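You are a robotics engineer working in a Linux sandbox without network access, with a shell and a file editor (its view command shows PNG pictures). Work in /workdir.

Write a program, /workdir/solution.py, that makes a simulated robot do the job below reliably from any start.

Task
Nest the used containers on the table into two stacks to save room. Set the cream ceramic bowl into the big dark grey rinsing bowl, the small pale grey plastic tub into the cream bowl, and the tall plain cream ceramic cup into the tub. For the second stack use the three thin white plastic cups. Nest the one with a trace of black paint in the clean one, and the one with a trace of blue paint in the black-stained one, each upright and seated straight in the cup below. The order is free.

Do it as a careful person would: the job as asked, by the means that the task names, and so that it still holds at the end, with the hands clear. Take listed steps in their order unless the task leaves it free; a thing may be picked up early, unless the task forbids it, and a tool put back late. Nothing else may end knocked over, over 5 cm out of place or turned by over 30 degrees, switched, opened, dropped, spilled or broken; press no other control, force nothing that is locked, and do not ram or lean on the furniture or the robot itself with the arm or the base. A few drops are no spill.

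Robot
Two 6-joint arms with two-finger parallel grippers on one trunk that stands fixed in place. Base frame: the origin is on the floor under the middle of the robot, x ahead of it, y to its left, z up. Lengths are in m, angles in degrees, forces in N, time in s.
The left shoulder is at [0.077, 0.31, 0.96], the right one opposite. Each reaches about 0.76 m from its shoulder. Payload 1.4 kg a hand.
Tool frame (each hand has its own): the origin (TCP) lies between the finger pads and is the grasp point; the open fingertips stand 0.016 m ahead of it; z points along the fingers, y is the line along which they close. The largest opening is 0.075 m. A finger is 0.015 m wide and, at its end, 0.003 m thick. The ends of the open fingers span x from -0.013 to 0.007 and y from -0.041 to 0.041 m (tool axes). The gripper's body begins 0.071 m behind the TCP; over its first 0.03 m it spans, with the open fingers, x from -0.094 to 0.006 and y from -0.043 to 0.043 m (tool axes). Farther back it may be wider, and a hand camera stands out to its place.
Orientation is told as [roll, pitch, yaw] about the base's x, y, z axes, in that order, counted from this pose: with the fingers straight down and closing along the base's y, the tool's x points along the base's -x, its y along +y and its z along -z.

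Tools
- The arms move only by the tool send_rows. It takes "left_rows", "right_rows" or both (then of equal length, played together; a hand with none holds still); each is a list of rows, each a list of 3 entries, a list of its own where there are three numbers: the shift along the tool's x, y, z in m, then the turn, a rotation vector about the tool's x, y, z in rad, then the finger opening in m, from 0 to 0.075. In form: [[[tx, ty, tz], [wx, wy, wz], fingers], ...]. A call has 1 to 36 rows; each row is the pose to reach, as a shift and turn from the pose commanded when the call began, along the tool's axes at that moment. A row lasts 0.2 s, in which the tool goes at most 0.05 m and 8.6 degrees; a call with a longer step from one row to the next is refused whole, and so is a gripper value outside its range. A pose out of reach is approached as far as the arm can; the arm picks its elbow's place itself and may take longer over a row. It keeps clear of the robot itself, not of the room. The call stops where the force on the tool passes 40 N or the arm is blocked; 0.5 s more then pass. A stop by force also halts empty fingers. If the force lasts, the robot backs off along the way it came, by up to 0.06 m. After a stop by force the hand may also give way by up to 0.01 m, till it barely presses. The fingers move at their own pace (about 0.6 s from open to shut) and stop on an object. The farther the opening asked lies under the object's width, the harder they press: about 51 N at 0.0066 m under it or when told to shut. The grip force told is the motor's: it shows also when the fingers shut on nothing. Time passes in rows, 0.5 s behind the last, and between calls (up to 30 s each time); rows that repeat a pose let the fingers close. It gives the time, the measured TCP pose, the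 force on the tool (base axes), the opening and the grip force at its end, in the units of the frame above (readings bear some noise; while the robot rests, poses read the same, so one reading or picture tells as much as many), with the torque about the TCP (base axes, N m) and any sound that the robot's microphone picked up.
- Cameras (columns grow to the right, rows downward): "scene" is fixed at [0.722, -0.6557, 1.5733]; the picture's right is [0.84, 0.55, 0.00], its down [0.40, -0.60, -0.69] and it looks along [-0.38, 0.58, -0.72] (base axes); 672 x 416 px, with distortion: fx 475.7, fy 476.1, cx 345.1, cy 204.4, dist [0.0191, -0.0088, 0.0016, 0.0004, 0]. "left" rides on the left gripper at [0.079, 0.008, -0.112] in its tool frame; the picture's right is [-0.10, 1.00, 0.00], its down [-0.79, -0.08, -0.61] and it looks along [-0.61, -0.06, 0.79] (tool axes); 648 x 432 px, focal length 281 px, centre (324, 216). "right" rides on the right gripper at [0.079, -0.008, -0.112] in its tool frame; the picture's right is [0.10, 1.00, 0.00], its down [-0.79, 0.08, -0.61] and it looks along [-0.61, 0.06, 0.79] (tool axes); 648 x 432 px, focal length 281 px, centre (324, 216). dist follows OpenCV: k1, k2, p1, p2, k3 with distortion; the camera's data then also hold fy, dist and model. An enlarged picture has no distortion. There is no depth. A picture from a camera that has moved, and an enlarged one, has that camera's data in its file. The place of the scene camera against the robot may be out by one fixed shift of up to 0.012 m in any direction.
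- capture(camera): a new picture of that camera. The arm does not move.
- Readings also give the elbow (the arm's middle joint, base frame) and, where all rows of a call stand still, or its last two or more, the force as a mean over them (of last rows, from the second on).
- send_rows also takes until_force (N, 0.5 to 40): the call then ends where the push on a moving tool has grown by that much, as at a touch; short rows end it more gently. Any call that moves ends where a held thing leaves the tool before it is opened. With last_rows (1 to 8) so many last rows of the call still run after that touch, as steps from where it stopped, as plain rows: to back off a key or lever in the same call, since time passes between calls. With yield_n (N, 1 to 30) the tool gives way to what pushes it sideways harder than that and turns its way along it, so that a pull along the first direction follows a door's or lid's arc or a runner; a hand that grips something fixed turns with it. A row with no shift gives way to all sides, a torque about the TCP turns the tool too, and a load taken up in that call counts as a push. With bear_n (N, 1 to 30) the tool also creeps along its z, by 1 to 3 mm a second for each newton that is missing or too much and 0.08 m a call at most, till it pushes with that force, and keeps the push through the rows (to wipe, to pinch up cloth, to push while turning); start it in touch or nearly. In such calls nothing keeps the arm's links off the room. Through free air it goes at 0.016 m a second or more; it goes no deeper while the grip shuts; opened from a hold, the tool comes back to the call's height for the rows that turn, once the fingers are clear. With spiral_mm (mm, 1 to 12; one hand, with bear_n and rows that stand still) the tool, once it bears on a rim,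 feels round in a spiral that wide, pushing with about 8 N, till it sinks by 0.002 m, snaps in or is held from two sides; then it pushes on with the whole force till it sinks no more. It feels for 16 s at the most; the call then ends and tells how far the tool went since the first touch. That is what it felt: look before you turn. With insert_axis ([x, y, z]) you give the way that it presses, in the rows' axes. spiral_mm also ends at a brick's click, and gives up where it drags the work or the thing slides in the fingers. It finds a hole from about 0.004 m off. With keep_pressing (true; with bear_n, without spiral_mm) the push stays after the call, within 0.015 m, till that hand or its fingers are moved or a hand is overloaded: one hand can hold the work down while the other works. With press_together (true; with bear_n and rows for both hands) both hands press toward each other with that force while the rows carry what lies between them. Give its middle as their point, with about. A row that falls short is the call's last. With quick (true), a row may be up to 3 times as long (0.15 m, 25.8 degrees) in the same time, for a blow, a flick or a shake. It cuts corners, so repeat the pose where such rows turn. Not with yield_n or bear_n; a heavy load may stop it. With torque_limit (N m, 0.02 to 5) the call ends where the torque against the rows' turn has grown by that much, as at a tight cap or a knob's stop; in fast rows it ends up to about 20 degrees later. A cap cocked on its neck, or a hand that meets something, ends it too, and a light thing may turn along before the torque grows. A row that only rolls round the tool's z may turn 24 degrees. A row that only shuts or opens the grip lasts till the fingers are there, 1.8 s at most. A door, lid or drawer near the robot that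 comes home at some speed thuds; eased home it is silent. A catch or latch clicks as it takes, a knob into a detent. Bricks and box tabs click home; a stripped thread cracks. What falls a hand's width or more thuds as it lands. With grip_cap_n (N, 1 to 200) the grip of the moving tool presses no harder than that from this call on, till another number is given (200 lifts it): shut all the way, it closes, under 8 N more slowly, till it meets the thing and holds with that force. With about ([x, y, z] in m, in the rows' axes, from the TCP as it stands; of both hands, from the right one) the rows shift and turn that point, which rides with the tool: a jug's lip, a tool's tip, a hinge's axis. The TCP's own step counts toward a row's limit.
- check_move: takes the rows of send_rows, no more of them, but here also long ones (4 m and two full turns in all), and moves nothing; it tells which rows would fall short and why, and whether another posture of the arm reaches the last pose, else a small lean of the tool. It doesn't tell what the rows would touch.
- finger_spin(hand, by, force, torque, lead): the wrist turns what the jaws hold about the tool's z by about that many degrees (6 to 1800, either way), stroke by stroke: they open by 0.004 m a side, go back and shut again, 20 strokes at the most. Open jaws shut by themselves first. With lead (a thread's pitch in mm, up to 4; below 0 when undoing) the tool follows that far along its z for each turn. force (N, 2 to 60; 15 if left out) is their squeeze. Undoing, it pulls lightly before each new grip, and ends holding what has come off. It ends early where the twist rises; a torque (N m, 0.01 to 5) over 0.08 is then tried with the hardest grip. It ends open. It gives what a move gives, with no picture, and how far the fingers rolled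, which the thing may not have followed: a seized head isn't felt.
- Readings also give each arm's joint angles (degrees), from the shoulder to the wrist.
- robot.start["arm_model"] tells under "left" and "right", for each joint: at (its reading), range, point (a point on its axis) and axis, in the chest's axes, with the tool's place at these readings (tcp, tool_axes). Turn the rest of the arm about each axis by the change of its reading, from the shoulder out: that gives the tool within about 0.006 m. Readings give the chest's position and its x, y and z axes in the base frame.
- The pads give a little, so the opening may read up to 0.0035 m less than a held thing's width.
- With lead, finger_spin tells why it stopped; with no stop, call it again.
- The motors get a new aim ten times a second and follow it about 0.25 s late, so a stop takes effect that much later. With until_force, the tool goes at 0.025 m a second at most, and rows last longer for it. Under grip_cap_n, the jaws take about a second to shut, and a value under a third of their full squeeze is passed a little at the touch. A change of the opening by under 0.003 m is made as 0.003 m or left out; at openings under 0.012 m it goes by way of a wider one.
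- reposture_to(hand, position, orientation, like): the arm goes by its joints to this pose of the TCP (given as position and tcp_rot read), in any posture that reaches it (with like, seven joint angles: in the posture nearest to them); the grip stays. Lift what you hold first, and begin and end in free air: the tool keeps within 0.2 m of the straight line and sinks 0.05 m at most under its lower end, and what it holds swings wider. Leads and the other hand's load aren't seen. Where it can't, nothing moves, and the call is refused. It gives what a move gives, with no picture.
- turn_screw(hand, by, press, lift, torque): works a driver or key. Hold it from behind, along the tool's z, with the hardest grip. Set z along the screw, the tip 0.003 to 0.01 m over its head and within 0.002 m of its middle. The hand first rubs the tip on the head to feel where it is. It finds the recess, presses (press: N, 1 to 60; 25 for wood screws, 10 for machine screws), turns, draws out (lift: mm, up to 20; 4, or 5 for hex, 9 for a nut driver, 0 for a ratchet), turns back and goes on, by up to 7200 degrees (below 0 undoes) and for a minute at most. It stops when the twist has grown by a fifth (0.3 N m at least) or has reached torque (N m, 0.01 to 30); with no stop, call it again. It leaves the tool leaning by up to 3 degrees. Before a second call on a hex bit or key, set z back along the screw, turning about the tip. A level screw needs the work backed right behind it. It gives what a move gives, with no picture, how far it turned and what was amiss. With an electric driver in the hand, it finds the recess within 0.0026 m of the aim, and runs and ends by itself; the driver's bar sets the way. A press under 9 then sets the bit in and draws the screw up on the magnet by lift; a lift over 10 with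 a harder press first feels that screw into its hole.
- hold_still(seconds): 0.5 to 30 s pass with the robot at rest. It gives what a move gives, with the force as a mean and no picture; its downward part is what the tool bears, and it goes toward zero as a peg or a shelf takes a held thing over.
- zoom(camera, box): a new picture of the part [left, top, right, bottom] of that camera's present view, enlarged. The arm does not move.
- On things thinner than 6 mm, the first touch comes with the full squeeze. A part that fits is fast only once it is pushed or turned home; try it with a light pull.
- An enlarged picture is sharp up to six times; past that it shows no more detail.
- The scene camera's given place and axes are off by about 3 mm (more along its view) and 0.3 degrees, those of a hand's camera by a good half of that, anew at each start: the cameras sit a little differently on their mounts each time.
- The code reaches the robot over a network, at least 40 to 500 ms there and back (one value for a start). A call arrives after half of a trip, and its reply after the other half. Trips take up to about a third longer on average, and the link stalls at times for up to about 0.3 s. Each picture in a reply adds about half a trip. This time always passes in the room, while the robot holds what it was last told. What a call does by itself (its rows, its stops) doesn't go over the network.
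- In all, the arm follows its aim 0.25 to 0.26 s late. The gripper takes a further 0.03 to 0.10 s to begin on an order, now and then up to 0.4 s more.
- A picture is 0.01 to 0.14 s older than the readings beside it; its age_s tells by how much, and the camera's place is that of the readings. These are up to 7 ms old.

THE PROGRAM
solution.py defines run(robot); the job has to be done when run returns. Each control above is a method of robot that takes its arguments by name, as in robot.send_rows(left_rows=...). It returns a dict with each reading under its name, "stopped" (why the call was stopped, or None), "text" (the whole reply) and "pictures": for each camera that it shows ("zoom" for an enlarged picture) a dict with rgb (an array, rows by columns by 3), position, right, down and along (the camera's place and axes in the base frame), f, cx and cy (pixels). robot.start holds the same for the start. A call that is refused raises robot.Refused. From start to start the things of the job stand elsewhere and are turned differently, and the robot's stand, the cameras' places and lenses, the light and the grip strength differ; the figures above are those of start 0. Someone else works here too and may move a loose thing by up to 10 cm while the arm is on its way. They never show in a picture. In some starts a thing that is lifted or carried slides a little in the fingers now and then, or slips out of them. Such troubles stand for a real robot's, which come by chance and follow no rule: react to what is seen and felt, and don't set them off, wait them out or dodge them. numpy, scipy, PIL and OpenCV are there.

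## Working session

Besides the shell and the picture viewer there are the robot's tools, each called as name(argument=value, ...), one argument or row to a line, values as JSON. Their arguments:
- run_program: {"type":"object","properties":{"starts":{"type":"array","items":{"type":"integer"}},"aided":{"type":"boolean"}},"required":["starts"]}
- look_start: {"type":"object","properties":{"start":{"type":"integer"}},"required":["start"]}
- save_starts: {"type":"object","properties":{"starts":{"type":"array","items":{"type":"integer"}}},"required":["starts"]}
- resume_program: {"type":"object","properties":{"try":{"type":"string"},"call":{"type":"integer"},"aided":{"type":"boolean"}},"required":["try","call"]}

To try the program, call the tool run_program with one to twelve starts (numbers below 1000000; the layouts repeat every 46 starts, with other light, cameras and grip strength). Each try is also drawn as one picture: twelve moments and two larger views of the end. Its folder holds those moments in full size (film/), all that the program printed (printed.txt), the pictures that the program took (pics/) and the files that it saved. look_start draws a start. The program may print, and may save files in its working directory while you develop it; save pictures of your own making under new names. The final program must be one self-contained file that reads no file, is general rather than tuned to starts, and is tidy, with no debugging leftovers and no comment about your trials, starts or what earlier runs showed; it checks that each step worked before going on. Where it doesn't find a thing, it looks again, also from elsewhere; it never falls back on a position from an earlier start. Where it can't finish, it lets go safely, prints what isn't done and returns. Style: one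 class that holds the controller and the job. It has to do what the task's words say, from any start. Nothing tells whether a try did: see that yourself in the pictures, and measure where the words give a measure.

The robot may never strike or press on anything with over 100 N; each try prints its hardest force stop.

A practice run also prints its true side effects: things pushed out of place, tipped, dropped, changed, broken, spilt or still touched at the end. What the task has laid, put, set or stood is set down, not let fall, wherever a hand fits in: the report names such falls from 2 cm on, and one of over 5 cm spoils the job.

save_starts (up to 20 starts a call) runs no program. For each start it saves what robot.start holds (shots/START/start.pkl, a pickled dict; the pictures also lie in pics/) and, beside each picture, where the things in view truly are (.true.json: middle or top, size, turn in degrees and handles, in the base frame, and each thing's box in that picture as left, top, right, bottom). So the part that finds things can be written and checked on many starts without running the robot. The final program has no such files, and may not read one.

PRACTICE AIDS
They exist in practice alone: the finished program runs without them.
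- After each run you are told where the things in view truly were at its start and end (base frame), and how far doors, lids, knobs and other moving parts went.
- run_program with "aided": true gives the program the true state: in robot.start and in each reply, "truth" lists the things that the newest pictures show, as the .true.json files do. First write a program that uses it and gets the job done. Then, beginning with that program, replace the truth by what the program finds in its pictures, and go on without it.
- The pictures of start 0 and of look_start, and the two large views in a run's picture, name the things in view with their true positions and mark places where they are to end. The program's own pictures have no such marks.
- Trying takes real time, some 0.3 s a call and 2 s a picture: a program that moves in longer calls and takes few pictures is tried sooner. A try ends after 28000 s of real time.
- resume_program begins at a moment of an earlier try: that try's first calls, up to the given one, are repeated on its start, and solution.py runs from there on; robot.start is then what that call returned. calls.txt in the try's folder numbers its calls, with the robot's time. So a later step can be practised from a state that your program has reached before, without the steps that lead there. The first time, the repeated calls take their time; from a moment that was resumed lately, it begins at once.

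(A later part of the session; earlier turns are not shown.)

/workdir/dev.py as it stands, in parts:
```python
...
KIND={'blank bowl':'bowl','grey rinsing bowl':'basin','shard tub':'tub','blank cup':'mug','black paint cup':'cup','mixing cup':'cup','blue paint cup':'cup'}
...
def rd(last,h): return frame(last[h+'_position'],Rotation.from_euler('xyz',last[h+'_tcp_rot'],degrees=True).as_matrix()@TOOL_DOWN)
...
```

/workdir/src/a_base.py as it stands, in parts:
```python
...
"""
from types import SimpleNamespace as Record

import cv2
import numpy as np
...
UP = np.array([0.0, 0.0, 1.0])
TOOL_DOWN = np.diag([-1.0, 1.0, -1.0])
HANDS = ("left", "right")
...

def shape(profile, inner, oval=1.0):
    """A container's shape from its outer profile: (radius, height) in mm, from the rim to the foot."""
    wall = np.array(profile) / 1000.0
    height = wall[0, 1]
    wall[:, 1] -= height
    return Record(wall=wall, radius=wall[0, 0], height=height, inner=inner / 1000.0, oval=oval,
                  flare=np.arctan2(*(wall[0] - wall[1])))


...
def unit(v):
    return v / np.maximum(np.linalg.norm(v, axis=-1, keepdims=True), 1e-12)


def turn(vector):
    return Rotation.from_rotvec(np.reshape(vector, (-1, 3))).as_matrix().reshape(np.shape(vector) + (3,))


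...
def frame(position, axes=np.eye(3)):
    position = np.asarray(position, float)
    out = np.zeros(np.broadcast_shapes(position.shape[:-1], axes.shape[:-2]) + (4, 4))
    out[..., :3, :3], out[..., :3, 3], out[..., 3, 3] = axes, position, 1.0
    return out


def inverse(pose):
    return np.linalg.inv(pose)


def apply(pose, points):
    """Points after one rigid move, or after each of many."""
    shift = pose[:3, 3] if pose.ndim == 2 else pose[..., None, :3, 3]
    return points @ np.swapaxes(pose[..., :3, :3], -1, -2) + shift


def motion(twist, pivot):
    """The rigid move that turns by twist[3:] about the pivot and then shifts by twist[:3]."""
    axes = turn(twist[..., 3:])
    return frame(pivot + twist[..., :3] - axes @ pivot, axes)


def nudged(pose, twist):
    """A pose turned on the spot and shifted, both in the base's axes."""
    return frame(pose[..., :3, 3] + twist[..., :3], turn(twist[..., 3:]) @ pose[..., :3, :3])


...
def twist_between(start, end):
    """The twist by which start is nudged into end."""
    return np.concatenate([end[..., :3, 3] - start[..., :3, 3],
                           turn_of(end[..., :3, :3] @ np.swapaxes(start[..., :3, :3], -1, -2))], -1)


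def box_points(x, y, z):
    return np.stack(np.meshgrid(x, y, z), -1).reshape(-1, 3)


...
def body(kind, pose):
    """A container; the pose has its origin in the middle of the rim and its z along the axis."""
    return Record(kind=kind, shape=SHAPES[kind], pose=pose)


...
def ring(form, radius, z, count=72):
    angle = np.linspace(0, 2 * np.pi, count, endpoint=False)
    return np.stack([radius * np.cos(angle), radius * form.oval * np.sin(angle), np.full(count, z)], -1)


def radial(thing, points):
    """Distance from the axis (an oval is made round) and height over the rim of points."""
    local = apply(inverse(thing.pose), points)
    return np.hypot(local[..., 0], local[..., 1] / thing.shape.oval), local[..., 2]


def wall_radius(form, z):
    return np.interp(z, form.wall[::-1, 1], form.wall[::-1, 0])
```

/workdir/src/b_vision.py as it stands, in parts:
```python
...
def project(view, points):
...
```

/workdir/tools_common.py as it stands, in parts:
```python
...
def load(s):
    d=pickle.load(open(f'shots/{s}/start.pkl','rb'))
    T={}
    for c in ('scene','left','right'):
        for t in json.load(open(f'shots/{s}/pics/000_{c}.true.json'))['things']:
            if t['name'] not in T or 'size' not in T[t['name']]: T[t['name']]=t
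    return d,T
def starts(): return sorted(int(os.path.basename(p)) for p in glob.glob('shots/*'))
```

```bash
cd /workdir && cat src/b_vision.py
```

```text
# ------------------------------------------------------------------------------------------------ vision

BINS = 12
FEWEST_MARKS = 14


def make_view(picture):
    """A picture with its camera, made ready for looking for edges."""
    rgb = picture["rgb"].astype(np.float32)
    axes, _, back = np.linalg.svd(np.column_stack([picture[k] for k in ("right", "down", "along")]))
    smooth = cv2.GaussianBlur(rgb, (0, 0), 0.9)
    gx = cv2.Sobel(smooth, cv2.CV_32F, 1, 0, scale=1 / 8)
    gy = cv2.Sobel(smooth, cv2.CV_32F, 0, 1, scale=1 / 8)
    grain = float(np.percentile(np.sqrt((gx ** 2 + gy ** 2).mean(2)), 35))
    return Record(rgb=rgb, smooth=smooth, gx=gx, gy=gy, faint=max(0.6, 2.0 * grain),
                  pose=frame(picture["position"], axes @ back), dist=picture.get("dist"),
                  focal=np.array([picture["f"], picture.get("fy", picture["f"])]),
                  centre=np.array([picture["cx"], picture["cy"]]) - 0.5,
                  size=np.array(rgb.shape[1::-1]), clear=np.ones(rgb.shape[:2], np.uint8), fields={})


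def project(view, points):
    local = (points - view.pose[:3, 3]) @ view.pose[:3, :3]
    xy = local[..., :2] / np.maximum(local[..., 2:], 1e-3)
    if view.dist is not None:
        k1, k2, p1, p2, k3 = view.dist
        x, y = xy[..., 0], xy[..., 1]
        r2 = np.minimum(x * x + y * y, 1.5)
        gain = 1 + r2 * (k1 + r2 * (k2 + r2 * k3))
        xy = np.stack([x * gain + 2 * p1 * x * y + p2 * (r2 + 2 * x * x),
                       y * gain + p1 * (r2 + 2 * y * y) + 2 * p2 * x * y], -1)
    return xy * view.focal + view.centre


def in_sight(view, pixels):
    """Which pixels lie in the picture and aren't covered by the robot."""
    at = np.rint(np.clip(pixels, -1, view.size)).astype(int)
    inside = np.all((at >= 2) & (at < view.size - 2), -1)
    at = np.clip(at, 0, view.size - 1)
    return inside & (view.clear[at[..., 1], at[..., 0]] > 0)


def sample(image, pixels):
    flat = pixels.reshape(len(pixels), -1, 2).astype(np.float32)
    values = cv2.remap(image, flat, None, cv2.INTER_LINEAR, borderMode=cv2.BORDER_REPLICATE)
    return values.reshape(pixels.shape[:-1] + image.shape[2:])


def hidden_by(thing, eye, points):
    """Which points lie behind the wall or the floor of a container."""
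    form = thing.shape
    to_local = inverse(thing.pose)
    start, ends = apply(to_local, eye), apply(to_local, points)
    rays = ends - start
    rise = np.where(np.abs(rays[:, 2]) < 1e-6, 1e-6, rays[:, 2])
    share = np.sort(np.clip((np.array([0.0, -form.height])[:, None] - start[2]) / rise, 0, 1), 0)
    steps = share[0] + np.linspace(0, 1, 14)[:, None] * (share[1] - share[0])
    way = start + steps[..., None] * rays
    off = np.hypot(way[..., 0], way[..., 1] / form.oval) - wall_radius(form, way[..., 2])
    through_wall = (off.min(0) < 0.001) & (off.max(0) > form.inner - form.radius - 0.001)
    through_floor = (off.min(0) < 0) & (np.minimum(start[2], ends[:, 2]) < -form.height)
    return (share[1] > share[0]) & (through_wall | through_floor)


def outline(thing, eye, others=(), count=64):
    """Points and tangents of the edges that a container shows to an eye, and which of them are rim."""
    form = thing.shape
    local_eye = apply(inverse(thing.pose), eye)
    rim = ring(form, form.radius, 0.0, count)
    points, tangents, on_rim = [], [], []

    def add_ring(circle, keep):
        points.append(circle[keep])
        tangents.append((np.roll(circle, -1, 0) - np.roll(circle, 1, 0))[keep])
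        on_rim.append(np.ones(len(points[-1]), bool))

    from_above = local_eye[2] > 0.08 * np.linalg.norm(local_eye)
    everywhere = np.ones(count, bool)
    if from_above:
        add_ring(ring(form, form.inner, 0.0, count), everywhere)
    if form.oval < 1:
        add_ring(rim, everywhere)
    else:
        mesh = np.concatenate([ring(form, r, z, count) for r, z in form.wall])
        ahead = unit(mesh.mean(0) - local_eye)
        across = np.linalg.svd(ahead[None])[2][1:]
        rays = mesh - local_eye
        flat = (rays @ across.T) / np.maximum(rays @ ahead, 1e-3)[:, None]
        hull = cv2.convexHull(flat.astype(np.float32) * 1000, returnPoints=False).ravel()
        add_ring(rim, everywhere if from_above else np.isin(np.arange(count), hull))
        after = np.roll(hull, -1)
        length = np.linalg.norm(flat[after] - flat[hull], axis=1)
        spacing = length.sum() / (1.3 * count)
        length[(hull < count) & (after < count)] = 0
        run = np.cumsum(length)
        marks = np.arange(spacing / 2, run[-1], spacing)
        edge = np.searchsorted(run, marks)
        chord = mesh[after[edge]] - mesh[hull[edge]]
        points.append(mesh[after[edge]] - chord * ((run[edge] - marks) / length[edge])[:, None])
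        tangents.append(chord)
        on_rim.append(np.zeros(len(marks), bool))
    points = apply(thing.pose, np.concatenate(points))
    tangents = unit(np.concatenate(tangents)) @ thing.pose[:3, :3].T
    keep = np.ones(len(points), bool)
    for other in others:
        if other is not thing:
            keep &= ~hidden_by(other, eye, points)
    return points[keep], tangents[keep], np.concatenate(on_rim)[keep]


def edge_field(view, spread):
    """For each direction, how clear an edge that runs that way lies within some pixels of each pixel."""
    if spread not in view.fields:
        xx, xy, yy = ((a * b).mean(2) for a, b in ((view.gx, view.gx), (view.gx, view.gy), (view.gy, view.gy)))
        energy = xx + yy + 1e-9
        strength = energy / (energy + view.faint ** 2) * view.clear
        kernel = cv2.getStructuringElement(cv2.MORPH_ELLIPSE, (2 * spread + 1, 2 * spread + 1))
        layers = []
        for angle in np.arange(BINS) * np.pi / BINS:
            c, s = np.float32(np.cos(angle)), np.float32(np.sin(angle))
            share = (xx * s * s - 2 * xy * s * c + yy * c * c) / energy
            layers.append(cv2.dilate(strength * share ** 6, kernel))
        layers = np.array(layers)
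        view.fields[spread] = layers - 0.6 * np.roll(layers, BINS // 2, 0)
    return view.fields[spread]


def sweep(view, points, tangents, moves, spread):
    """How well the picture shows these edges after each of the rigid moves."""
    field = edge_field(view, spread)
    scores = []
    for part in np.array_split(moves, 1 + len(moves) // 1000):
        pixels = project(view, apply(part, points))
        heading = project(view, apply(part, points + 0.001 * tangents)) - pixels
        way = np.rint(np.arctan2(heading[..., 1], heading[..., 0]) * BINS / np.pi).astype(int) % BINS
        seen = in_sight(view, pixels)
        at = np.rint(np.clip(pixels, 0, view.size - 1)).astype(int)
        total = (field[way, at[..., 1], at[..., 0]] * seen).sum(1)
        scores.append(total / np.maximum(seen.sum(1), 0.7 * len(points)))
    return np.concatenate(scores)


def edges_in_sight(view, things, others, count=64):
    parts = [outline(thing, view.pose[:3, 3], list(others) + list(things), count) for thing in things]
    points, tangents, on_rim = (np.concatenate(column) for column in zip(*parts))
    seen = in_sight(view, project(view, points))
    return points[seen], tangents[seen], on_rim[seen]


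def edge_marks(view, things, others, reach):
    """For each outline point in sight: its pixel normal and the edge strength along that normal."""
    points, tangents, on_rim = edges_in_sight(view, things, others)
    if len(points) < FEWEST_MARKS:
        return None
    pixels = project(view, points)
    along = unit(project(view, points + 0.0005 * tangents) - pixels)
    normal = along[:, ::-1] * [1, -1]
    offsets = np.arange(-reach, reach + 0.01, 0.5)
    line = pixels[:, None] + offsets[:, None] * normal[:, None]
    patch = line[:, :, None] + np.array([-2.0, 0.0, 2.0])[:, None] * along[:, None, None]
    gx, gy = sample(view.gx, patch).mean(2), sample(view.gy, patch).mean(2)
    across = ((gx * normal[:, :1, None] + gy * normal[:, 1:, None]) ** 2).mean(2)
    askew = ((gx * along[:, :1, None] + gy * along[:, 1:, None]) ** 2).mean(2)
    peak = np.ones_like(across, bool)
    peak[:, 1:-1] = (across[:, 1:-1] >= across[:, :-2]) & (across[:, 1:-1] > across[:, 2:])
    peak[:, [0, -1]] = False
    strength = across / (across + 6 * askew + view.faint ** 2) * peak * in_sight(view, line)
    return Record(points=points, pixels=pixels, normal=normal, offsets=offsets, strength=strength, on_rim=on_rim)


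def doubt_of(shift, degrees):
    """Covariance of a twist, from the spreads along and about the base's axes."""
    return np.diag(np.concatenate([np.ones(3) * shift, np.ones(3) * np.radians(degrees)]) ** 2)


def fit(view, things, others, doubt, pivot, twist, widths):
    """Move containers as one rigid group till their outlines lie on the picture's edges.

    Gives the move, its twist about the pivot with a covariance, and the support: the share of the
    outline in sight that lies on an edge.
    """
    prior = np.linalg.inv(doubt)
    for width in widths:
        move = motion(twist, pivot)
        marks = edge_marks(view, [body(t.kind, move @ t.pose) for t in things], others, np.ceil(2.5 * width))
        if marks is None:
            return Record(move=np.eye(4), twist=np.zeros(6), doubt=doubt, support=0.0, rim=0.0, count=0)
        lever = marks.points - pivot - twist[:3]
        nudges = [np.broadcast_to(e, lever.shape) for e in np.eye(3)] + [np.cross(e, lever) for e in np.eye(3)]
        slope = np.stack([((project(view, marks.points + 1e-4 * n) - marks.pixels) * marks.normal).sum(1) / 1e-4
                          for n in nudges], 1)
        step = np.zeros(6)
        for _ in range(6):
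            near = marks.strength * np.exp(-0.5 * ((marks.offsets - (slope @ step)[:, None]) / width) ** 2)
            total = near.sum(1)
            aim = (near * marks.offsets).sum(1) / (total + 1e-9)
            weight = total / (total + 0.3) / (3 * width ** 2)
            normal = (slope.T * weight) @ slope + prior
            step = np.linalg.solve(normal, slope.T @ (weight * aim) - prior @ twist)
        twist = twist + step
    hit = near.max(1)
    return Record(move=motion(twist, pivot), twist=twist, doubt=np.linalg.inv(normal), support=hit.mean(),
                  rim=hit[marks.on_rim].mean() if marks.on_rim.any() else 0.0, count=len(hit))


def locate(view, things, others, doubt, pivot=None):
    """Like fit, but first searches all over the range that the doubt allows."""
    pivot = things[0].pose[:3, 3] if pivot is None else pivot
    points, tangents, _ = edges_in_sight(view, things, others, 40 if len(things) < 3 else 24)
    starts, fine = [np.zeros(6)], max(1.0, view.focal[0] / 2000)
    if len(points) >= FEWEST_MARKS / 2:
        dice = np.random.default_rng(0)
        root = np.linalg.cholesky(doubt)
        draws = dice.standard_normal((1500, 6))
        strays = project(view, apply(motion(draws[:50] @ root.T, pivot), points)) - project(view, points)
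        blur, scale = np.median(np.linalg.norm(strays, axis=-1)), 1.0
        while scale == 1.0 or blur * scale > 3:
            moves = motion(draws @ root.T, pivot)
            scores = sweep(view, points, tangents, moves, int(np.clip(blur * scale / 4, 1, 12)))
            best = draws[np.argsort(0.004 * (draws ** 2).sum(1) - scores)[:30]]
            scale *= 0.45
            draws = np.concatenate([best, np.repeat(best, 30, 0) + scale * dice.standard_normal((900, 6))])
        starts = best[[0, 4, 12]] @ root.T
    fits = [fit(view, things, others, doubt, pivot, start, fine * np.array([3, 2, 1.5, 1, 1])) for start in starts]
    return max(fits, key=lambda f: f.support - 0.002 * f.twist @ np.linalg.solve(doubt, f.twist))


def standing(kind, xy, yaw=0.0):
    return body(kind, frame([xy[0], xy[1], TABLE + SHAPES[kind].height], turn(UP * yaw)))


def candidates(view, kind, count, area=WORK_AREA):
    """The likeliest places on the table of an upright container of that kind, the best first."""
    form = SHAPES[kind]
    oval = form.oval < 1
    step = 0.007 if oval else 0.0035
    xs, ys = (np.arange(low, high, step) for low, high in area)
    grid = box_points(xs, ys, [TABLE + form.height])
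    pixels = project(view, grid)
    seen = np.all((pixels > 0) & (pixels < view.size), 1)
    if not seen.any():
        return []
    distance = np.median(np.linalg.norm(grid[seen] - view.pose[:3, 3], axis=1))
    spread = int(np.clip(round(0.6 * step * view.focal[0] / distance), 1, 8))
    circles = [ring(form, form.radius, 0.0, 48)[::2], ring(form, form.inner, 0.0, 48)[1::2]]
    tangents = unit(np.concatenate([np.roll(c, -1, 0) - np.roll(c, 1, 0) for c in circles]))
    yaws = np.radians(np.arange(0, 180, 15)) if oval else [0.0]
    scores = np.zeros((len(yaws), len(grid)))
    for row, yaw in zip(scores, yaws):
        row[seen] = sweep(view, np.concatenate(circles), tangents, frame(grid[seen], turn(UP * yaw)), spread)
    chart = scores.max(0).reshape(len(ys), len(xs))
    peaks = np.flatnonzero((chart == maximum_filter(chart, 7)) & (chart > 0.15))
    found = []
    for k in peaks[np.argsort(-chart.ravel()[peaks])][:3 * count]:
        thing = standing(kind, grid[k], yaws[scores[:, k].argmax()])
        result = fit(view, [thing], [], doubt_of([0.01, 0.01, 0.005], [0.3, 0.3, 15]), grid[k], np.zeros(6),
                     (1.5 * spread, spread, 1, 1))
        thing.pose = result.move @ thing.pose
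        if result.count and all(apart(thing, other) > 0.008 for _, other in found):
            found.append((result.support, thing))
    return [thing for _, thing in sorted(found, key=lambda item: -item[0])[:count]]


def colours_at(view, points, blockers):
    """The picture's colours at those of the points that are in sight."""
    keep = in_sight(view, project(view, points))
    for blocker in blockers:
        keep &= ~hidden_by(blocker, view.pose[:3, 3], points)
    return sample(view.smooth, project(view, points[keep])[None])[0] + 1.0 if keep.any() else np.zeros((0, 3))


def wall_colours(view, thing, others):
    """Colours of the inside of a container's wall, a little under the rim."""
    form = thing.shape
    gap = form.radius - form.inner + 0.002
    points = np.concatenate([ring(form, wall_radius(form, z) - gap, z, 48) for z in (-0.008, -0.014, -0.02)])
    return colours_at(view, apply(thing.pose, points), [thing, *others])


def paint_in(view, cup, others):
    """"black", "blue" or "clean" by what lies on a cup's floor; None where too little of it shows."""
    form = cup.shape
    floor = np.concatenate([ring(form, r, 0.004 - form.height, n) for r, n in
                            ((0.024, 48), (0.021, 42), (0.018, 36), (0.014, 28), (0.009, 18))])
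    seen, wall = colours_at(view, apply(cup.pose, floor), [cup, *others]), wall_colours(view, cup, others)
    if len(seen) < 8 or len(wall) < 8:
        return None
    red, green, blue = np.median(seen, 0) / np.median(wall, 0)
    if blue > 1.4 * red and blue > 0.4:
        return "blue"
    return "black" if green < 0.45 else "clean" if green > 0.6 and blue < 1.15 * red else None
```

```bash
cd /workdir && cat src/c_arm.py dev.py tools_common.py mont.py; ls runs
```

```text
# --------------------------------------------------------------------------------------------------- arm

# A finger in slices along the tool's z: z, least x, greatest x, thickness.
FINGER = np.array([[0.016, -0.005, 0.007, 0.003], [0.006, -0.012, 0.008, 0.0045], [-0.005, -0.020, 0.009, 0.007],
                   [-0.020, -0.030, 0.011, 0.011], [-0.034, -0.041, 0.012, 0.016], [-0.047, -0.060, 0.013, 0.020],
                   [-0.060, -0.087, 0.015, 0.023], [-0.074, -0.087, 0.015, 0.023]])


def finger_points(side, width, slices=FINGER, count=2):
    z, back, front, thick = (column[:, None, None] for column in slices.T)
    x = back + (front - back) * np.linspace(0, 1, count)[:, None]
    y = side * (width / 2 + thick * np.array([0.0, 1.0]))
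    return np.stack(np.broadcast_arrays(x, y, z), -1).reshape(-1, 3)


def cover(view, points, margin):
    """Mark the hull of the points as not clear in the view."""
    hull = cv2.convexHull(np.rint(np.clip(project(view, points), -5000, 5000)).astype(np.int32))
    cv2.fillPoly(view.clear, [hull], 0)
    cv2.polylines(view.clear, [hull], True, 0, int(2 * margin + 1))


def cover_gripper(view, tool, width):
    margin = 3 + 0.012 * view.focal[0]
    for side in (-1, 1):
        for k in range(len(FINGER) - 1):
            cover(view, apply(tool, finger_points(side, width, FINGER[k:k + 2])), margin)
    half = max(0.046, width / 2 + 0.023)
    cover(view, apply(tool, box_points([-0.094, 0.015], [-half, half], [-0.1, -0.068])), margin)


def arm_joints(model, hand, tools):
    """Joint angles (degrees, elbow up) for tool poses, and the spare reach in m; poses are in base axes."""
    x, z = tools[..., :3, 0], tools[..., :3, 2]
    wrist = tools[..., :3, 3] - model.tool_length * z - model.tool_offset * x - model.foot
    swing = np.arctan2(wrist[..., 1], wrist[..., 0])
    c, s = np.cos(swing), np.sin(swing)
    pitch = np.arctan2(z[..., 0] * c + z[..., 1] * s, z[..., 2]) % (2 * np.pi)
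    out = np.hypot(wrist[..., 0], wrist[..., 1]) - model.shoulder - model.wrist * np.sin(pitch)
    high = wrist[..., 2] - model.wrist * np.cos(pitch)
    span, upper, fore = np.hypot(out, high), model.upper, model.fore
    bend = np.arccos(np.clip((span ** 2 - upper ** 2 - fore ** 2) / (2 * upper * fore), -1, 1))
    lift = np.arctan2(out, high) - np.arctan2(fore * np.sin(bend), upper + fore * np.cos(bend))
    elbow = bend + model.crook
    sense = -1 if hand == "left" else 1
    sway = np.pi / 2 - sense * np.arcsin(np.clip(z[..., 1] * c - z[..., 0] * s, -1, 1))
    hinge = np.stack([np.cos(pitch) * c, np.cos(pitch) * s, -np.sin(pitch)], -1)
    roll = np.arctan2((np.cross(hinge, x) * z).sum(-1), (hinge * x).sum(-1))
    angles = np.stack([sense * swing, lift, elbow, pitch - lift - elbow, sway, sense * roll], -1)
    return np.degrees(angles), upper + fore - span


def arm_model(start, hand):
    """Link lengths and joint ranges, from the description that the robot gives."""
    told = start["arm_model"][hand]
    used = [0, 1, 3, 4, 5, 6]
    base, shoulder, elbow, wrist, side, last = np.array(told["point"])[used]
    x, _, z = np.array(told["tool_axes"])
    crossing = last + z * np.dot(side - last, z)
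    upper, fore = elbow - shoulder, wrist - elbow
    bend = np.arccos(np.dot(unit(upper), unit(fore)))
    return Record(foot=np.array([base[0], base[1], shoulder[2]]) + start["chest position"],
                  shoulder=np.linalg.norm((shoulder - base)[:2]), upper=np.linalg.norm(upper),
                  fore=np.linalg.norm(fore), wrist=np.linalg.norm(crossing - wrist),
                  crook=np.radians(told["at"][3]) - bend, tool_length=np.dot(told["tcp"] - crossing, z),
                  tool_offset=np.dot(told["tcp"] - crossing, x), range=np.array(told["range"])[used])
import sys,glob,json,os,pickle,time
sys.path.insert(0,'/workdir')
exec(''.join(open(f).read() for f in sorted(glob.glob('/workdir/src/[a-y]_*.py'))),globals())
from tools_common import load, starts
from mont import mont
np.set_printoptions(suppress=True,linewidth=200,precision=4)
KIND={'blank bowl':'bowl','grey rinsing bowl':'basin','shard tub':'tub','blank cup':'mug','black paint cup':'cup','mixing cup':'cup','blue paint cup':'cup'}
def true_bodies(T):
    out={}
    for n,k in KIND.items():
        if n in T:
            t=T[n]; out[n]=body(k,frame([*t['centre'][:2],t['foot_top_z'][0]+SHAPES[k].height],turn(UP*np.radians(t['yaw']))))
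    return out
def pic(f):
    f=f[:-4] if f.endswith('.png') else f
    c=json.load(open(f+'.json')); c={k:(np.array(v) if isinstance(v,list) else v) for k,v in c.items()}
    c['rgb']=cv2.imread(f+'.png')[:,:,::-1].copy(); return c
def draw(view,things,col=(0,0,255),im=None,others=()):
    im=np.ascontiguousarray(view.rgb[:,:,::-1].astype(np.uint8)) if im is None else im
    for t in things:
        p,_,_=outline(t,view.pose[:3,3],list(things)+list(others)); px=project(view,p); px=px[in_sight(view,px)]
        for x,y in px: cv2.circle(im,(int(round(x)),int(round(y))),1 if view.focal[0]>700 else 0,col,-1)
    return im
def rd(last,h): return frame(last[h+'_position'],Rotation.from_euler('xyz',last[h+'_tcp_rot'],degrees=True).as_matrix()@TOOL_DOWN)
def jac(start,h,q):
    m=start['arm_model'][h]; T=np.eye(4); cols=[]; Ts=[]
    for k in (0,1,3,4,5,6):
        ax=T[:3,:3]@np.array(m['axis'][k]); pt=apply(T,np.array(m['point'][k])); cols.append((ax,pt))
        T=motion(np.r_[0,0,0,ax*np.radians(q[k]-m['at'][k])],pt)@T
    p=apply(T,np.array(m['tcp']))
    return np.array([np.r_[np.cross(a,p-c),a] for a,c in cols]).T
def true_cam(v,bs,tool,rng=6):
    best=None
    for yaw in (-4,-2,0,2,4):
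        m=motion(np.r_[0,0,0,0,0,np.radians(yaw)],tool[:3,3])
        parts=[outline(body(b.kind,m@b.pose),v.pose[:3,3],count=32) for b in bs]; p=np.concatenate([x[0] for x in parts]); tg=np.concatenate([x[1] for x in parts])
        ok=in_sight(v,project(v,p)); p,tg=p[ok],tg[ok]
        if len(p)<10: continue
        for a in np.arange(-rng,rng+.1,1.5):
          for b in np.arange(-rng,rng+.1,1.5):
            m2=motion(np.r_[0,0,0,np.radians([a,b,0])],tool[:3,3])
            sh=box_points([-.012,-.006,0,.006,.012],[-.012,-.006,0,.006,.012],[-.008,0,.008])
            sc=sweep(v,apply(m2,p),tg,sh,4)
            if best is None or sc.max()>best[0]: best=(sc.max(),np.r_[sh[sc.argmax()],np.radians([a,b,yaw])])
    return fit(v,bs,np.array([.01,.01,.01,4,4,4]),twist=best[1],pivot=tool[:3,3],widths=(8,6,5,4,3,2,1.5,1,1))
import pickle, json, numpy as np, cv2, glob, os
def load(s):
    d=pickle.load(open(f'shots/{s}/start.pkl','rb'))
    T={}
    for c in ('scene','left','right'):
        for t in json.load(open(f'shots/{s}/pics/000_{c}.true.json'))['things']:
            if t['name'] not in T or 'size' not in T[t['name']]: T[t['name']]=t
    return d,T
def starts(): return sorted(int(os.path.basename(p)) for p in glob.glob('shots/*'))
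import sys, cv2, numpy as np
def mont(files, out, cols=2, scale=1.0, label=True):
    ims=[]
    for f in files:
        im=cv2.imread(f) if isinstance(f,str) else f
        im=cv2.resize(im,(int(672*scale),int(432*scale)),interpolation=cv2.INTER_AREA) if False else im
        c=np.zeros((432,672,3),np.uint8); h,w=im.shape[:2]
        if h>432 or w>672:
            k=min(432/h,672/w); im=cv2.resize(im,None,fx=k,fy=k,interpolation=cv2.INTER_AREA); h,w=im.shape[:2]
        c[:h,:w]=im
        if scale!=1: c=cv2.resize(c,None,fx=scale,fy=scale,interpolation=cv2.INTER_AREA)
        if label and isinstance(f,str): cv2.putText(c,'/'.join(f.split('/')[-3:]).replace('/pics','')[-34:],(3,14),0,0.45,(0,255,255),1)
        ims.append(c)
    while len(ims)%cols: ims.append(np.zeros_like(ims[0]))
    cv2.imwrite(out,np.vstack([np.hstack(ims[i:i+cols]) for i in range(0,len(ims),cols)]))
if __name__=='__main__':
    mont(sys.argv[4:],sys.argv[1],int(sys.argv[2]),float(sys.argv[3]))
002_start0
003_start0
004_start9
005_start4
005_start9
006_start11
006_start12
006_start15
006_start17
006_start2
006_start6
```

View /workdir/start0/pics/000_scene.png

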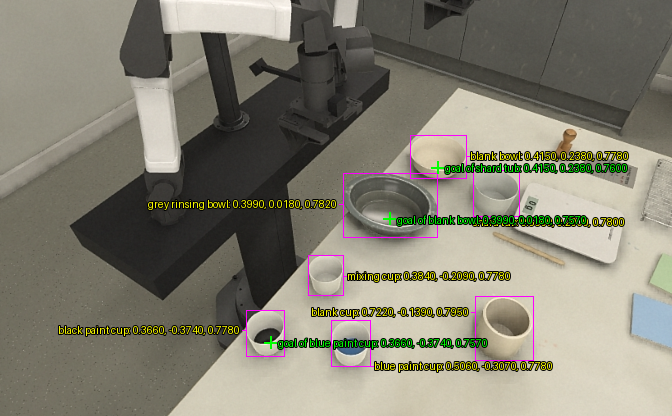

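```bash
cd /workdir && python3 - <<'E'
exec(open('dev.py').read())
for s in starts():
    d,T=load(s)
    print(s,' '.join('%s(%.2f,%.2f)'%(n.split()[0][:5]+n.split()[-1][:1],*T[n]['centre'][:2]) for n in KIND if n in T), 'yaw',T['grey rinsing bowl']['yaw'] if 'grey rinsing bowl' in T else None)
d,T=load(0)
for n,t in T.items(): print(n,{k:v for k,v in t.items() if k not in('name','box')})
print(d.keys())
E
python3 mont.py pics/m.png 3 0.66 shots/{1,2,4,6,9,12,15,17,19}/pics/000_scene.png
```

```text
0 blankb(0.41,0.24) greyb(0.40,0.02) shardt(0.58,0.20) blankc(0.72,-0.14) blackc(0.37,-0.37) mixinc(0.38,-0.21) bluec(0.51,-0.31) yaw -172.0
1 blankb(0.39,0.28) greyb(0.40,0.08) shardt(0.53,0.25) blankc(0.68,-0.03) blackc(0.38,-0.17) mixinc(0.51,-0.13) bluec(0.42,-0.32) yaw -90.0
2 blankb(0.41,0.24) greyb(0.42,-0.09) shardt(0.58,0.15) blankc(0.70,-0.10) blackc(0.47,-0.43) mixinc(0.50,-0.30) bluec(0.56,-0.45) yaw -16.0
3 blankb(0.44,0.28) greyb(0.49,-0.02) shardt(0.58,0.20) blankc(0.71,-0.21) blackc(0.48,-0.29) mixinc(0.57,-0.18) bluec(0.57,-0.32) yaw -7.0
4 blankb(0.33,0.24) greyb(0.38,-0.01) shardt(0.53,0.20) blankc(0.67,-0.25) blackc(0.37,-0.18) mixinc(0.51,-0.19) bluec(0.48,-0.35) yaw 14.0
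5 blankb(0.42,0.26) greyb(0.51,0.00) shardt(0.58,0.20) blankc(0.68,-0.01) blackc(0.43,-0.22) mixinc(0.55,-0.19) bluec(0.53,-0.33) yaw -90.0
6 blankb(0.67,0.29) greyb(0.55,0.11) shardt(0.76,0.16) blankc(0.64,-0.27) blackc(0.32,-0.05) mixinc(0.47,-0.10) bluec(0.31,-0.19) yaw -63.0
7 blankb(0.40,0.24) greyb(0.41,-0.07) shardt(0.58,0.10) blankc(0.79,-0.23) blackc(0.36,-0.40) mixinc(0.54,-0.27) bluec(0.49,-0.44) yaw -105.0
8 blankb(0.70,0.37) greyb(0.55,0.10) shardt(0.76,0.16) blankc(0.65,-0.13) blackc(0.37,0.06) mixinc(0.39,-0.07) bluec(0.27,-0.16) yaw 128.0
9 blankb(0.47,0.41) greyb(0.51,0.05) shardt(0.58,0.25) blankc(0.75,-0.17) blackc(0.41,-0.14) mixinc(0.57,-0.12) bluec(0.49,-0.32) yaw -90.0
10 blankb(0.43,0.28) greyb(0.50,-0.02) shardt(0.58,0.20) blankc(0.71,-0.02) blackc(0.36,-0.29) mixinc(0.38,-0.20) bluec(0.48,-0.36) yaw 7.0
11 blankb(0.33,0.04) greyb(0.34,-0.20) shardt(0.48,0.00) blankc(0.70,-0.37) blackc(0.25,-0.48) mixinc(0.47,-0.42) bluec(0.45,-0.56) yaw -20.0
12 blankb(0.43,0.36) greyb(0.44,-0.01) shardt(0.58,0.20) blankc(0.70,-0.02) blackc(0.39,-0.35) mixinc(0.40,-0.23) bluec(0.57,-0.31) yaw 28.0
13 blankb(0.36,0.38) greyb(0.42,0.07) shardt(0.53,0.35) blankc(0.72,-0.05) blackc(0.33,-0.16) mixinc(0.47,-0.12) bluec(0.46,-0.23) yaw -169.0
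14 blankb(0.44,0.34) greyb(0.50,0.06) shardt(0.63,0.25) blankc(0.70,-0.02) blackc(0.43,-0.17) mixinc(0.62,-0.14) bluec(0.57,-0.25) yaw 105.0
15 blankb(0.46,0.34) greyb(0.45,0.01) shardt(0.63,0.25) blankc(0.66,-0.02) blackc(0.42,-0.32) mixinc(0.45,-0.18) bluec(0.57,-0.32) yaw 177.0
16 blankb(0.47,0.34) greyb(0.49,0.04) shardt(0.58,0.20) blankc(0.65,-0.17) blackc(0.43,-0.31) mixinc(0.52,-0.18) bluec(0.55,-0.28) yaw 3.0
17 blankb(0.45,0.30) greyb(0.54,-0.08) shardt(0.63,0.15) blankc(0.72,-0.22) blackc(0.44,-0.36) mixinc(0.57,-0.24) bluec(0.56,-0.38) yaw 7.0
18 blankb(0.42,0.23) greyb(0.46,-0.01) shardt(0.58,0.20) blankc(0.70,-0.24) blackc(0.40,-0.29) mixinc(0.54,-0.19) bluec(0.55,-0.33) yaw 73.0
19 blankb(0.39,0.14) greyb(0.47,-0.10) shardt(0.58,0.10) blankc(0.76,-0.20) blackc(0.39,-0.43) mixinc(0.57,-0.28) bluec(0.53,-0.38) yaw -168.0
blank bowl {'centre': [0.415, 0.238, 0.778], 'size': [0.14, 0.136, 0.056], 'yaw': 136.0, 'tilt': 0, 'foot_top_z': [0.75, 0.806]}
grey rinsing bowl {'centre': [0.399, 0.018, 0.782], 'size': [0.218, 0.17, 0.064], 'yaw': -172.0, 'tilt': 0, 'foot_top_z': [0.75, 0.814]}
shard tub {'centre': [0.58, 0.2, 0.78], 'size': [0.1, 0.098, 0.06], 'yaw': -90.0, 'tilt': 0, 'foot_top_z': [0.75, 0.81]}
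blank cup {'centre': [0.722, -0.139, 0.795], 'size': [0.084, 0.082, 0.09], 'yaw': 29.0, 'tilt': 0, 'foot_top_z': [0.75, 0.84]}
black paint cup {'centre': [0.366, -0.374, 0.778], 'size': [0.068, 0.066, 0.055], 'yaw': 39.0, 'tilt': 0, 'foot_top_z': [0.75, 0.805]}
mixing cup {'centre': [0.384, -0.209, 0.778], 'size': [0.068, 0.066, 0.055], 'yaw': -2.0, 'tilt': 0, 'foot_top_z': [0.75, 0.805]}
blue paint cup {'centre': [0.506, -0.307, 0.778], 'size': [0.068, 0.066, 0.055], 'yaw': 109.0, 'tilt': 0, 'foot_top_z': [0.75, 0.805]}
dict_keys(['stopped', 'text', 'clock', 'left_position', 'left_tcp_rot', 'left_force', 'left_ft_torque', 'left_width', 'left_grip_force', 'left_joint angles', 'left_elbow', 'right_position', 'right_tcp_rot', 'right_force', 'right_ft_torque', 'right_width', 'right_grip_force', 'right_joint angles', 'right_elbow', 'chest position', 'chest axes', 'pictures', 'arm_model'])
```

View /workdir/pics/m.png

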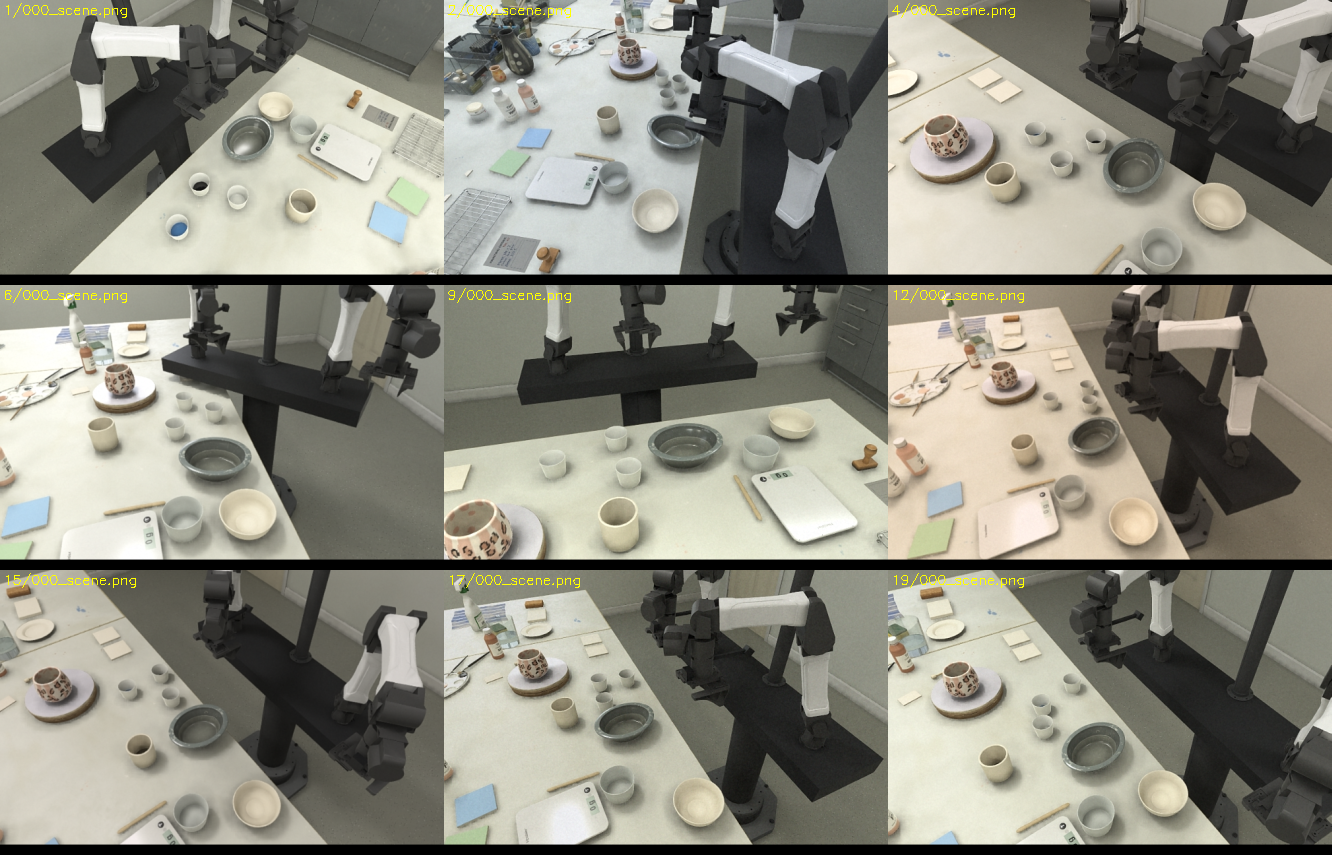

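View /workdir/start0/pics/000_right.png

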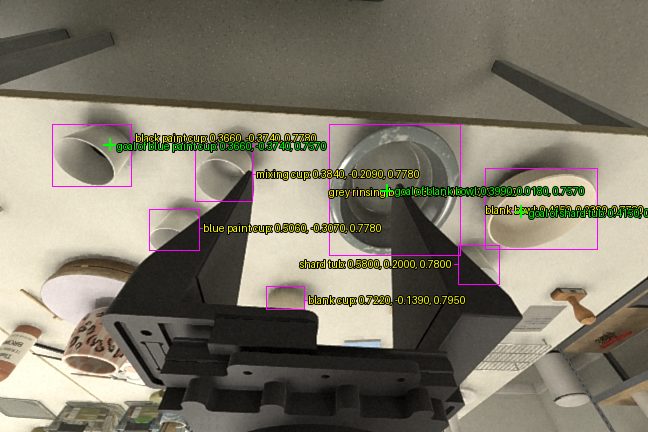

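```bash
cd /workdir && cp -r src src_old && python3 - <<'E'
import re
s=open('src/a_base.py').read()
a=s.index('def shape('); b=s.index('# ------',a)
s=s[:a]+'''def shape(profile, inner, oval=1.0, pinch=0.0, seat=0.0):
    """A container's shape, told in mm.

    profile is the outside as (radius, height) from the rim to the foot, inner the radius inside the rim,
    pinch how far the fingers reach down the wall, and seat how far the foot stands above that of its host.
    """
    wall = np.array(profile) / 1000.0
    height = wall[0, 1]
    wall[:, 1] -= height
    return Record(wall=wall, radius=wall[0, 0], height=height, inner=inner / 1000.0, oval=oval,
                  pinch=pinch / 1000.0, seat=seat / 1000.0)


SHAPES = {
    "basin": shape([(107.8, 63), (93.5, 60), (70, 0)], 91.5, oval=0.785),
    "bowl": shape([(70, 55), (68, 44), (63.5, 31), (55.5, 19), (45, 10), (33, 4), (28, 0)], 67.2, pinch=20, seat=7),
    "tub": shape([(49.8, 59.5), (43.4, 2), (41.6, 0)], 48.2, pinch=20, seat=10),
    "mug": shape([(42, 88.5), (40.3, 14), (38.8, 6), (35, 0)], 36.7, pinch=20, seat=3),
    "cup": shape([(33.9, 54.7), (27.5, 1), (26.5, 0)], 32.7, pinch=12, seat=7),
}


'''+s[b:]
s=s.replace('''    return Record(kind=kind, shape=SHAPES[kind], pose=pose)''','''    return Record(kind=kind, shape=SHAPES[kind], pose=pose, name=kind, host=None)''')
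s=s.replace('''from types import SimpleNamespace as Record

import cv2''','''import cv2''')
s=s.replace('''def shape(profile''','''class Record:
    """Named values; two records are equal only if they are the same one."""

    def __init__(self, **values):
        self.__dict__.update(values)


def shape(profile''')
open('src/a_base.py','w').write(s)
E
cat > src/c_arm.py <<'E'


# --------------------------------------------------------------------------------------- gripper and arm

# A finger in slices along the tool's z: z, least x, greatest x, thickness.
FINGER = np.array([[0.016, -0.005, 0.007, 0.003], [0.006, -0.012, 0.008, 0.0045], [-0.005, -0.020, 0.009, 0.007],
                   [-0.020, -0.030, 0.011, 0.011], [-0.034, -0.041, 0.012, 0.016], [-0.047, -0.060, 0.013, 0.020],
                   [-0.060, -0.087, 0.015, 0.023], [-0.074, -0.087, 0.015, 0.023]])
FINE_FINGER = np.stack([np.interp(np.linspace(0, 5, 16), range(len(FINGER)), c) for c in FINGER.T], 1)
# The gripper's body, its motor, and the camera on its stalk.
HOUSING = np.concatenate([box_points(np.linspace(-0.094, 0.015, 5), np.linspace(-0.046, 0.046, 5), [-0.1, -0.068]),
                          box_points([-0.085, -0.003], [-0.04, 0.0, 0.04], [-0.135, -0.17, -0.2]),
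                          box_points([0.02, 0.045], [-0.015, 0.015], [-0.13]),
                          box_points([0.067, 0.083, 0.099], [-0.024, 0.0, 0.024], [-0.135, -0.105])])


def finger_points(side, width, slices=FINE_FINGER, count=3):
    z, back, front, thick = (column[:, None, None] for column in slices.T)
    x = back + (front - back) * np.linspace(0, 1, count)[:, None]
    y = side * (width / 2 + thick * np.array([0.0, 1.0]))
    return np.stack(np.broadcast_arrays(x, y, z), -1).reshape(-1, 3)


def both_fingers(width):
    return np.concatenate([finger_points(side, width) for side in (-1, 1)])


def skin(form):
    """Points all over the outside of a container."""
    return np.concatenate([ring(form, wall_radius(form, z), z, 20) for z in np.linspace(0, -form.height, 5)])


def clearance(points, things):
    """Least distance from each set of points to the walls and floors of containers."""
    least = np.full(points.shape[:-2], 1.0)
    for thing in things:
        form = thing.shape
        r, z = radial(thing, points)
        near = (r < form.radius + 0.06) & (z < 0.05)
        corners = np.vstack([form.wall, [0.0, -form.height]])
        lines = np.diff(corners, axis=0)
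        offset = np.stack([r[near], z[near]], -1)[:, None] - corners[:-1]
        share = np.clip((offset * lines).sum(-1) / (lines ** 2).sum(-1), 0, 1)
        gaps = np.full(r.shape, 0.05)
        gaps[near] = np.linalg.norm(offset - share[..., None] * lines, axis=-1).min(-1) * form.oval
        gaps -= (r < wall_radius(form, z)) * min(form.radius - form.inner, 0.003)
        least = np.minimum(least, gaps.min(-1))
    return least


def pinch(form, side, tilt):
    """The tool's pose, in a container's frame, that holds the wall, and the opening at which it does.

    side says which finger is outside; tilt leans the fingers forward in the plane of the wall.
    """
    flare = np.arctan2(form.radius - wall_radius(form, -form.pinch), form.pinch)
    out, down = np.array([np.cos(flare), 0, -np.sin(flare)]), -np.array([np.sin(flare), 0, np.cos(flare)])
    level = np.cross(side * out, down)
    c, s = np.cos(np.radians(tilt)), np.sin(np.radians(tilt))
    x, _, z = finger_points(1, 0.0, count=12).T
    along, deep = c * x - s * z, s * x + c * z
    patch = along[deep > deep.max() - form.pinch]
    width = form.radius - np.sqrt(form.inner ** 2 - (np.ptp(patch) / 2) ** 2)
    place = [form.radius, 0, 0] - out * width / 2 + down * (form.pinch - deep.max()) \
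        - level * (patch.min() + patch.max()) / 2
    return frame(place, np.column_stack([c * level + s * down, side * out, c * down - s * level])), width


def cover(view, points, margin):
    """Mark the hull of the points as not clear in the view."""
    if (apply(inverse(view.pose), points)[:, 2] > 0.005).all():
        hull = cv2.convexHull(np.rint(np.clip(project(view, points), -20000, 20000)).astype(np.int32))
        cv2.fillPoly(view.clear, [hull], 0)
        cv2.polylines(view.clear, [hull], True, 0, int(2 * margin + 1))


def cover_gripper(view, tool, width):
    margin = 3 + 0.012 * view.focal[0]
    for side in (-1, 1):
        for k in range(len(FINGER) - 1):
            cover(view, apply(tool, finger_points(side, width, FINGER[k:k + 2])), margin)
    half = max(0.046, width / 2 + 0.023)
    cover(view, apply(tool, box_points([-0.094, 0.015], [-half, half], [-0.1, -0.068])), margin)


def arm_links(start, hand):
    """Link lengths and joint ranges, from the description that the robot gives."""
    told = start["arm_model"][hand]
    used = [0, 1, 3, 4, 5, 6]
    base, shoulder, elbow, wrist, side, last = np.array(told["point"])[used]
    x, _, z = np.array(told["tool_axes"])
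    crossing = last + z * np.dot(side - last, z)
    upper, fore = elbow - shoulder, wrist - elbow
    bend = np.arccos(np.dot(unit(upper), unit(fore)))
    return Record(foot=np.array([base[0], base[1], shoulder[2]]) + start["chest position"],
                  shoulder=np.linalg.norm((shoulder - base)[:2]), upper=np.linalg.norm(upper),
                  fore=np.linalg.norm(fore), wrist=np.linalg.norm(crossing - wrist),
                  crook=np.radians(told["at"][3]) - bend, tool_length=np.dot(told["tcp"] - crossing, z),
                  tool_offset=np.dot(told["tcp"] - crossing, x), range=np.array(told["range"])[used],
                  sense=-1 if hand == "left" else 1)


def posture(links, tools):
    """The arm, elbow up, at tool poses: its joints' angles (degrees), places and axes, and the spare reach."""
    x, z = tools[..., :3, 0], tools[..., :3, 2]
    crossing = tools[..., :3, 3] - links.tool_length * z - links.tool_offset * x
    outward = unit((crossing - links.foot) * [1, 1, 0])
    hinge = np.cross(UP, outward)

    def in_plane(angle):
        return np.sin(angle)[..., None] * outward + np.cos(angle)[..., None] * UP

    swing = np.arctan2(outward[..., 1], outward[..., 0])
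    pitch = np.arctan2((z * outward).sum(-1), z[..., 2]) % (2 * np.pi)
    shoulder, wrist = links.foot + links.shoulder * outward, crossing - links.wrist * in_plane(pitch)
    out, high = ((wrist - shoulder) * outward).sum(-1), (wrist - shoulder)[..., 2]
    span, upper, fore = np.hypot(out, high), links.upper, links.fore
    bend = np.arccos(np.clip((span ** 2 - upper ** 2 - fore ** 2) / (2 * upper * fore), -1, 1))
    lift = np.arctan2(out, high) - np.arctan2(fore * np.sin(bend), upper + fore * np.cos(bend))
    elbow = bend + links.crook
    sway = np.pi / 2 - links.sense * np.arcsin(np.clip((z * hinge).sum(-1), -1, 1))
    pin = in_plane(pitch + np.pi / 2)
    roll = np.arctan2((np.cross(pin, x) * z).sum(-1), (pin * x).sum(-1))
    angles = np.stack([links.sense * swing, lift, elbow, pitch - lift - elbow, sway, links.sense * roll], -1)
    places = np.broadcast_arrays(links.foot, shoulder, shoulder + upper * in_plane(lift), wrist, crossing, crossing)
    return Record(angles=np.degrees(angles), places=np.stack(places, -2), swing=swing, outward=outward,
                  axes=np.stack(np.broadcast_arrays(UP, hinge, hinge, hinge, pin, z), -2), spare=upper + fore - span)


def shortfall(value, wanted):
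    """A cost that grows from 0 to 1 as a value drops from what is wanted to 0, and is endless under that."""
    return np.where(value < 0, np.inf, np.clip(1 - value / wanted, 0, 1) ** 2)


def strain(links, tools):
    """How awkward tool poses are for the arm; endless where it can't take them."""
    arm = posture(links, tools)
    room = np.minimum(arm.angles - links.range[:, 0], links.range[:, 1] - arm.angles).min(-1)
    twisted = ((arm.angles[..., 4] - 90) / 90) ** 2 + (arm.angles[..., 5] / 150) ** 2
    return shortfall(room - 2, 15) + 2 * shortfall(arm.spare - 0.003, 0.03) + twisted


def blend(start, end, shares):
    """Poses on the straight way between two."""
    return nudged(start, np.asarray(shares)[:, None] * twist_between(start, end))


def swing_between(links, start, end, count=25):
    """Poses on the way between two that goes round the arm's first joint."""
    swings = [posture(links, pose).swing for pose in (start, end)]
    ends = [motion(np.r_[0, 0, 0, -swing * UP], links.foot) @ pose for swing, pose in zip(swings, (start, end))]
    twists = np.outer(np.linspace(*swings, count), np.r_[0, 0, 0, UP])
    return motion(twists, links.foot) @ blend(*ends, np.linspace(0, 1, count))


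def paced(way, step, degrees):
    """Poses, one for each row, that run along a way with a soft start and stop."""
    twists = twist_between(way[:-1], way[1:])
    rows = np.maximum(np.linalg.norm(twists[:, :3], axis=1) / step,
                      np.linalg.norm(twists[:, 3:], axis=1) / np.radians(degrees))
    run = np.r_[0, np.cumsum(rows + 1e-9)]
    count = np.arange(int(run[-1]) + 2)
    speed = np.minimum(np.minimum(count + 1, count[::-1] + 1), 2)
    at = np.interp(np.cumsum(speed) / speed.sum() * run[-1], run, np.arange(len(way)))
    index = np.minimum(at.astype(int), len(way) - 2)
    return nudged(way[index], (at - index)[:, None] * twists[index])


def heading(yaw, tilt):
    """Tool axes that lean the fingers by tilt (degrees) from straight down toward the direction yaw (rad)."""
    yaw, tilt = np.broadcast_arrays(yaw, np.radians(tilt))
    return turn(yaw[..., None] * UP) @ turn(tilt[..., None] * np.array([0.0, -1.0, 0.0])) @ TOOL_DOWN
E
python3 - <<'E'
exec(open('/workdir/dev.py').read())
d,T=load(0)
for h in HANDS:
    L=arm_links(d,h); p=posture(L,rd(d,h)); print(p.angles,d[h+'_joint angles'],p.places,d[h+'_elbow'],L.range)
for k in ('bowl','tub','mug','cup'):
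    for t in (0,20,40,60,70):
        P,w=pinch(SHAPES[k],1,t); print(k,t,P[:3,3],round(w,4))
print(heading(0.,30.))
E
```

```text
[-31.6365   4.71    87.5642  86.5519  90.5673 -31.7356] [-31.6, 4.7, 0.0, 87.6, 86.6, 90.6, -31.7] [[0.0601 0.2998 0.96  ]
 [0.0771 0.3103 0.96  ]
 [0.0956 0.3217 1.2231]
 [0.3061 0.4513 1.2733]
 [0.3074 0.4521 1.1994]
 [0.3074 0.4521 1.1994]] [0.095, 0.3219, 1.223] [[-148.  173.]
 [ -88.  118.]
 [   2.  175.]
 [ -88.   88.]
 [   2.  178.]
 [-118.  118.]]
[40.9992 10.6355 87.152  82.1264 90.2064 40.7992] [41.0, 10.6, 0.0, 87.1, 82.2, 90.2, 40.8] [[ 0.0601 -0.3002  0.96  ]
 [ 0.0752 -0.2871  0.96  ]
 [ 0.112  -0.2551  1.2195]
 [ 0.3013 -0.0905  1.2457]
 [ 0.3014 -0.0905  1.1717]
 [ 0.3014 -0.0905  1.1717]] [0.1119, -0.255, 1.219] [[-148.  173.]
 [ -88.  118.]
 [   2.  175.]
 [ -88.   88.]
 [   2.  178.]
 [-118.  118.]]
bowl 0 [ 0.067   0.0043 -0.0034] 0.0041
bowl 20 [ 0.0675  0.0016 -0.002 ] 0.0038
bowl 40 [ 0.0671  0.0001 -0.0026] 0.0043
bowl 60 [ 0.0651 -0.0074 -0.0049] 0.0072
bowl 70 [ 0.0626 -0.0159 -0.0063] 0.0113
tub 0 [ 0.0477  0.0043 -0.0038] 0.0034
tub 20 [ 0.048   0.0016 -0.0024] 0.0031
tub 40 [ 0.0476  0.0001 -0.003 ] 0.0037
tub 60 [ 0.0452 -0.0074 -0.0055] 0.0079
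tub 70 [ 0.0418 -0.0159 -0.0071] 0.0144
mug 0 [ 0.0381  0.0043 -0.0039] 0.0077
mug 20 [ 0.0383  0.0016 -0.0025] 0.0072
mug 40 [ 0.0379  0.0001 -0.0032] 0.0081
mug 60 [ 0.0348 -0.0074 -0.0058] 0.0141
mug 70 [ 0.0292 -0.0159 -0.0077] 0.0253
cup 0 [0.033  0.002  0.0041] 0.0028
cup 20 [0.0333 0.0034 0.0055] 0.0024
cup 40 [0.0332 0.0046 0.0049] 0.0026
cup 60 [0.0318 0.0014 0.0023] 0.0048
cup 70 [ 0.028  -0.0074  0.0008] 0.0119
[[-0.866  0.     0.5  ]
 [ 0.     1.     0.   ]
 [-0.5    0.    -0.866]]
```

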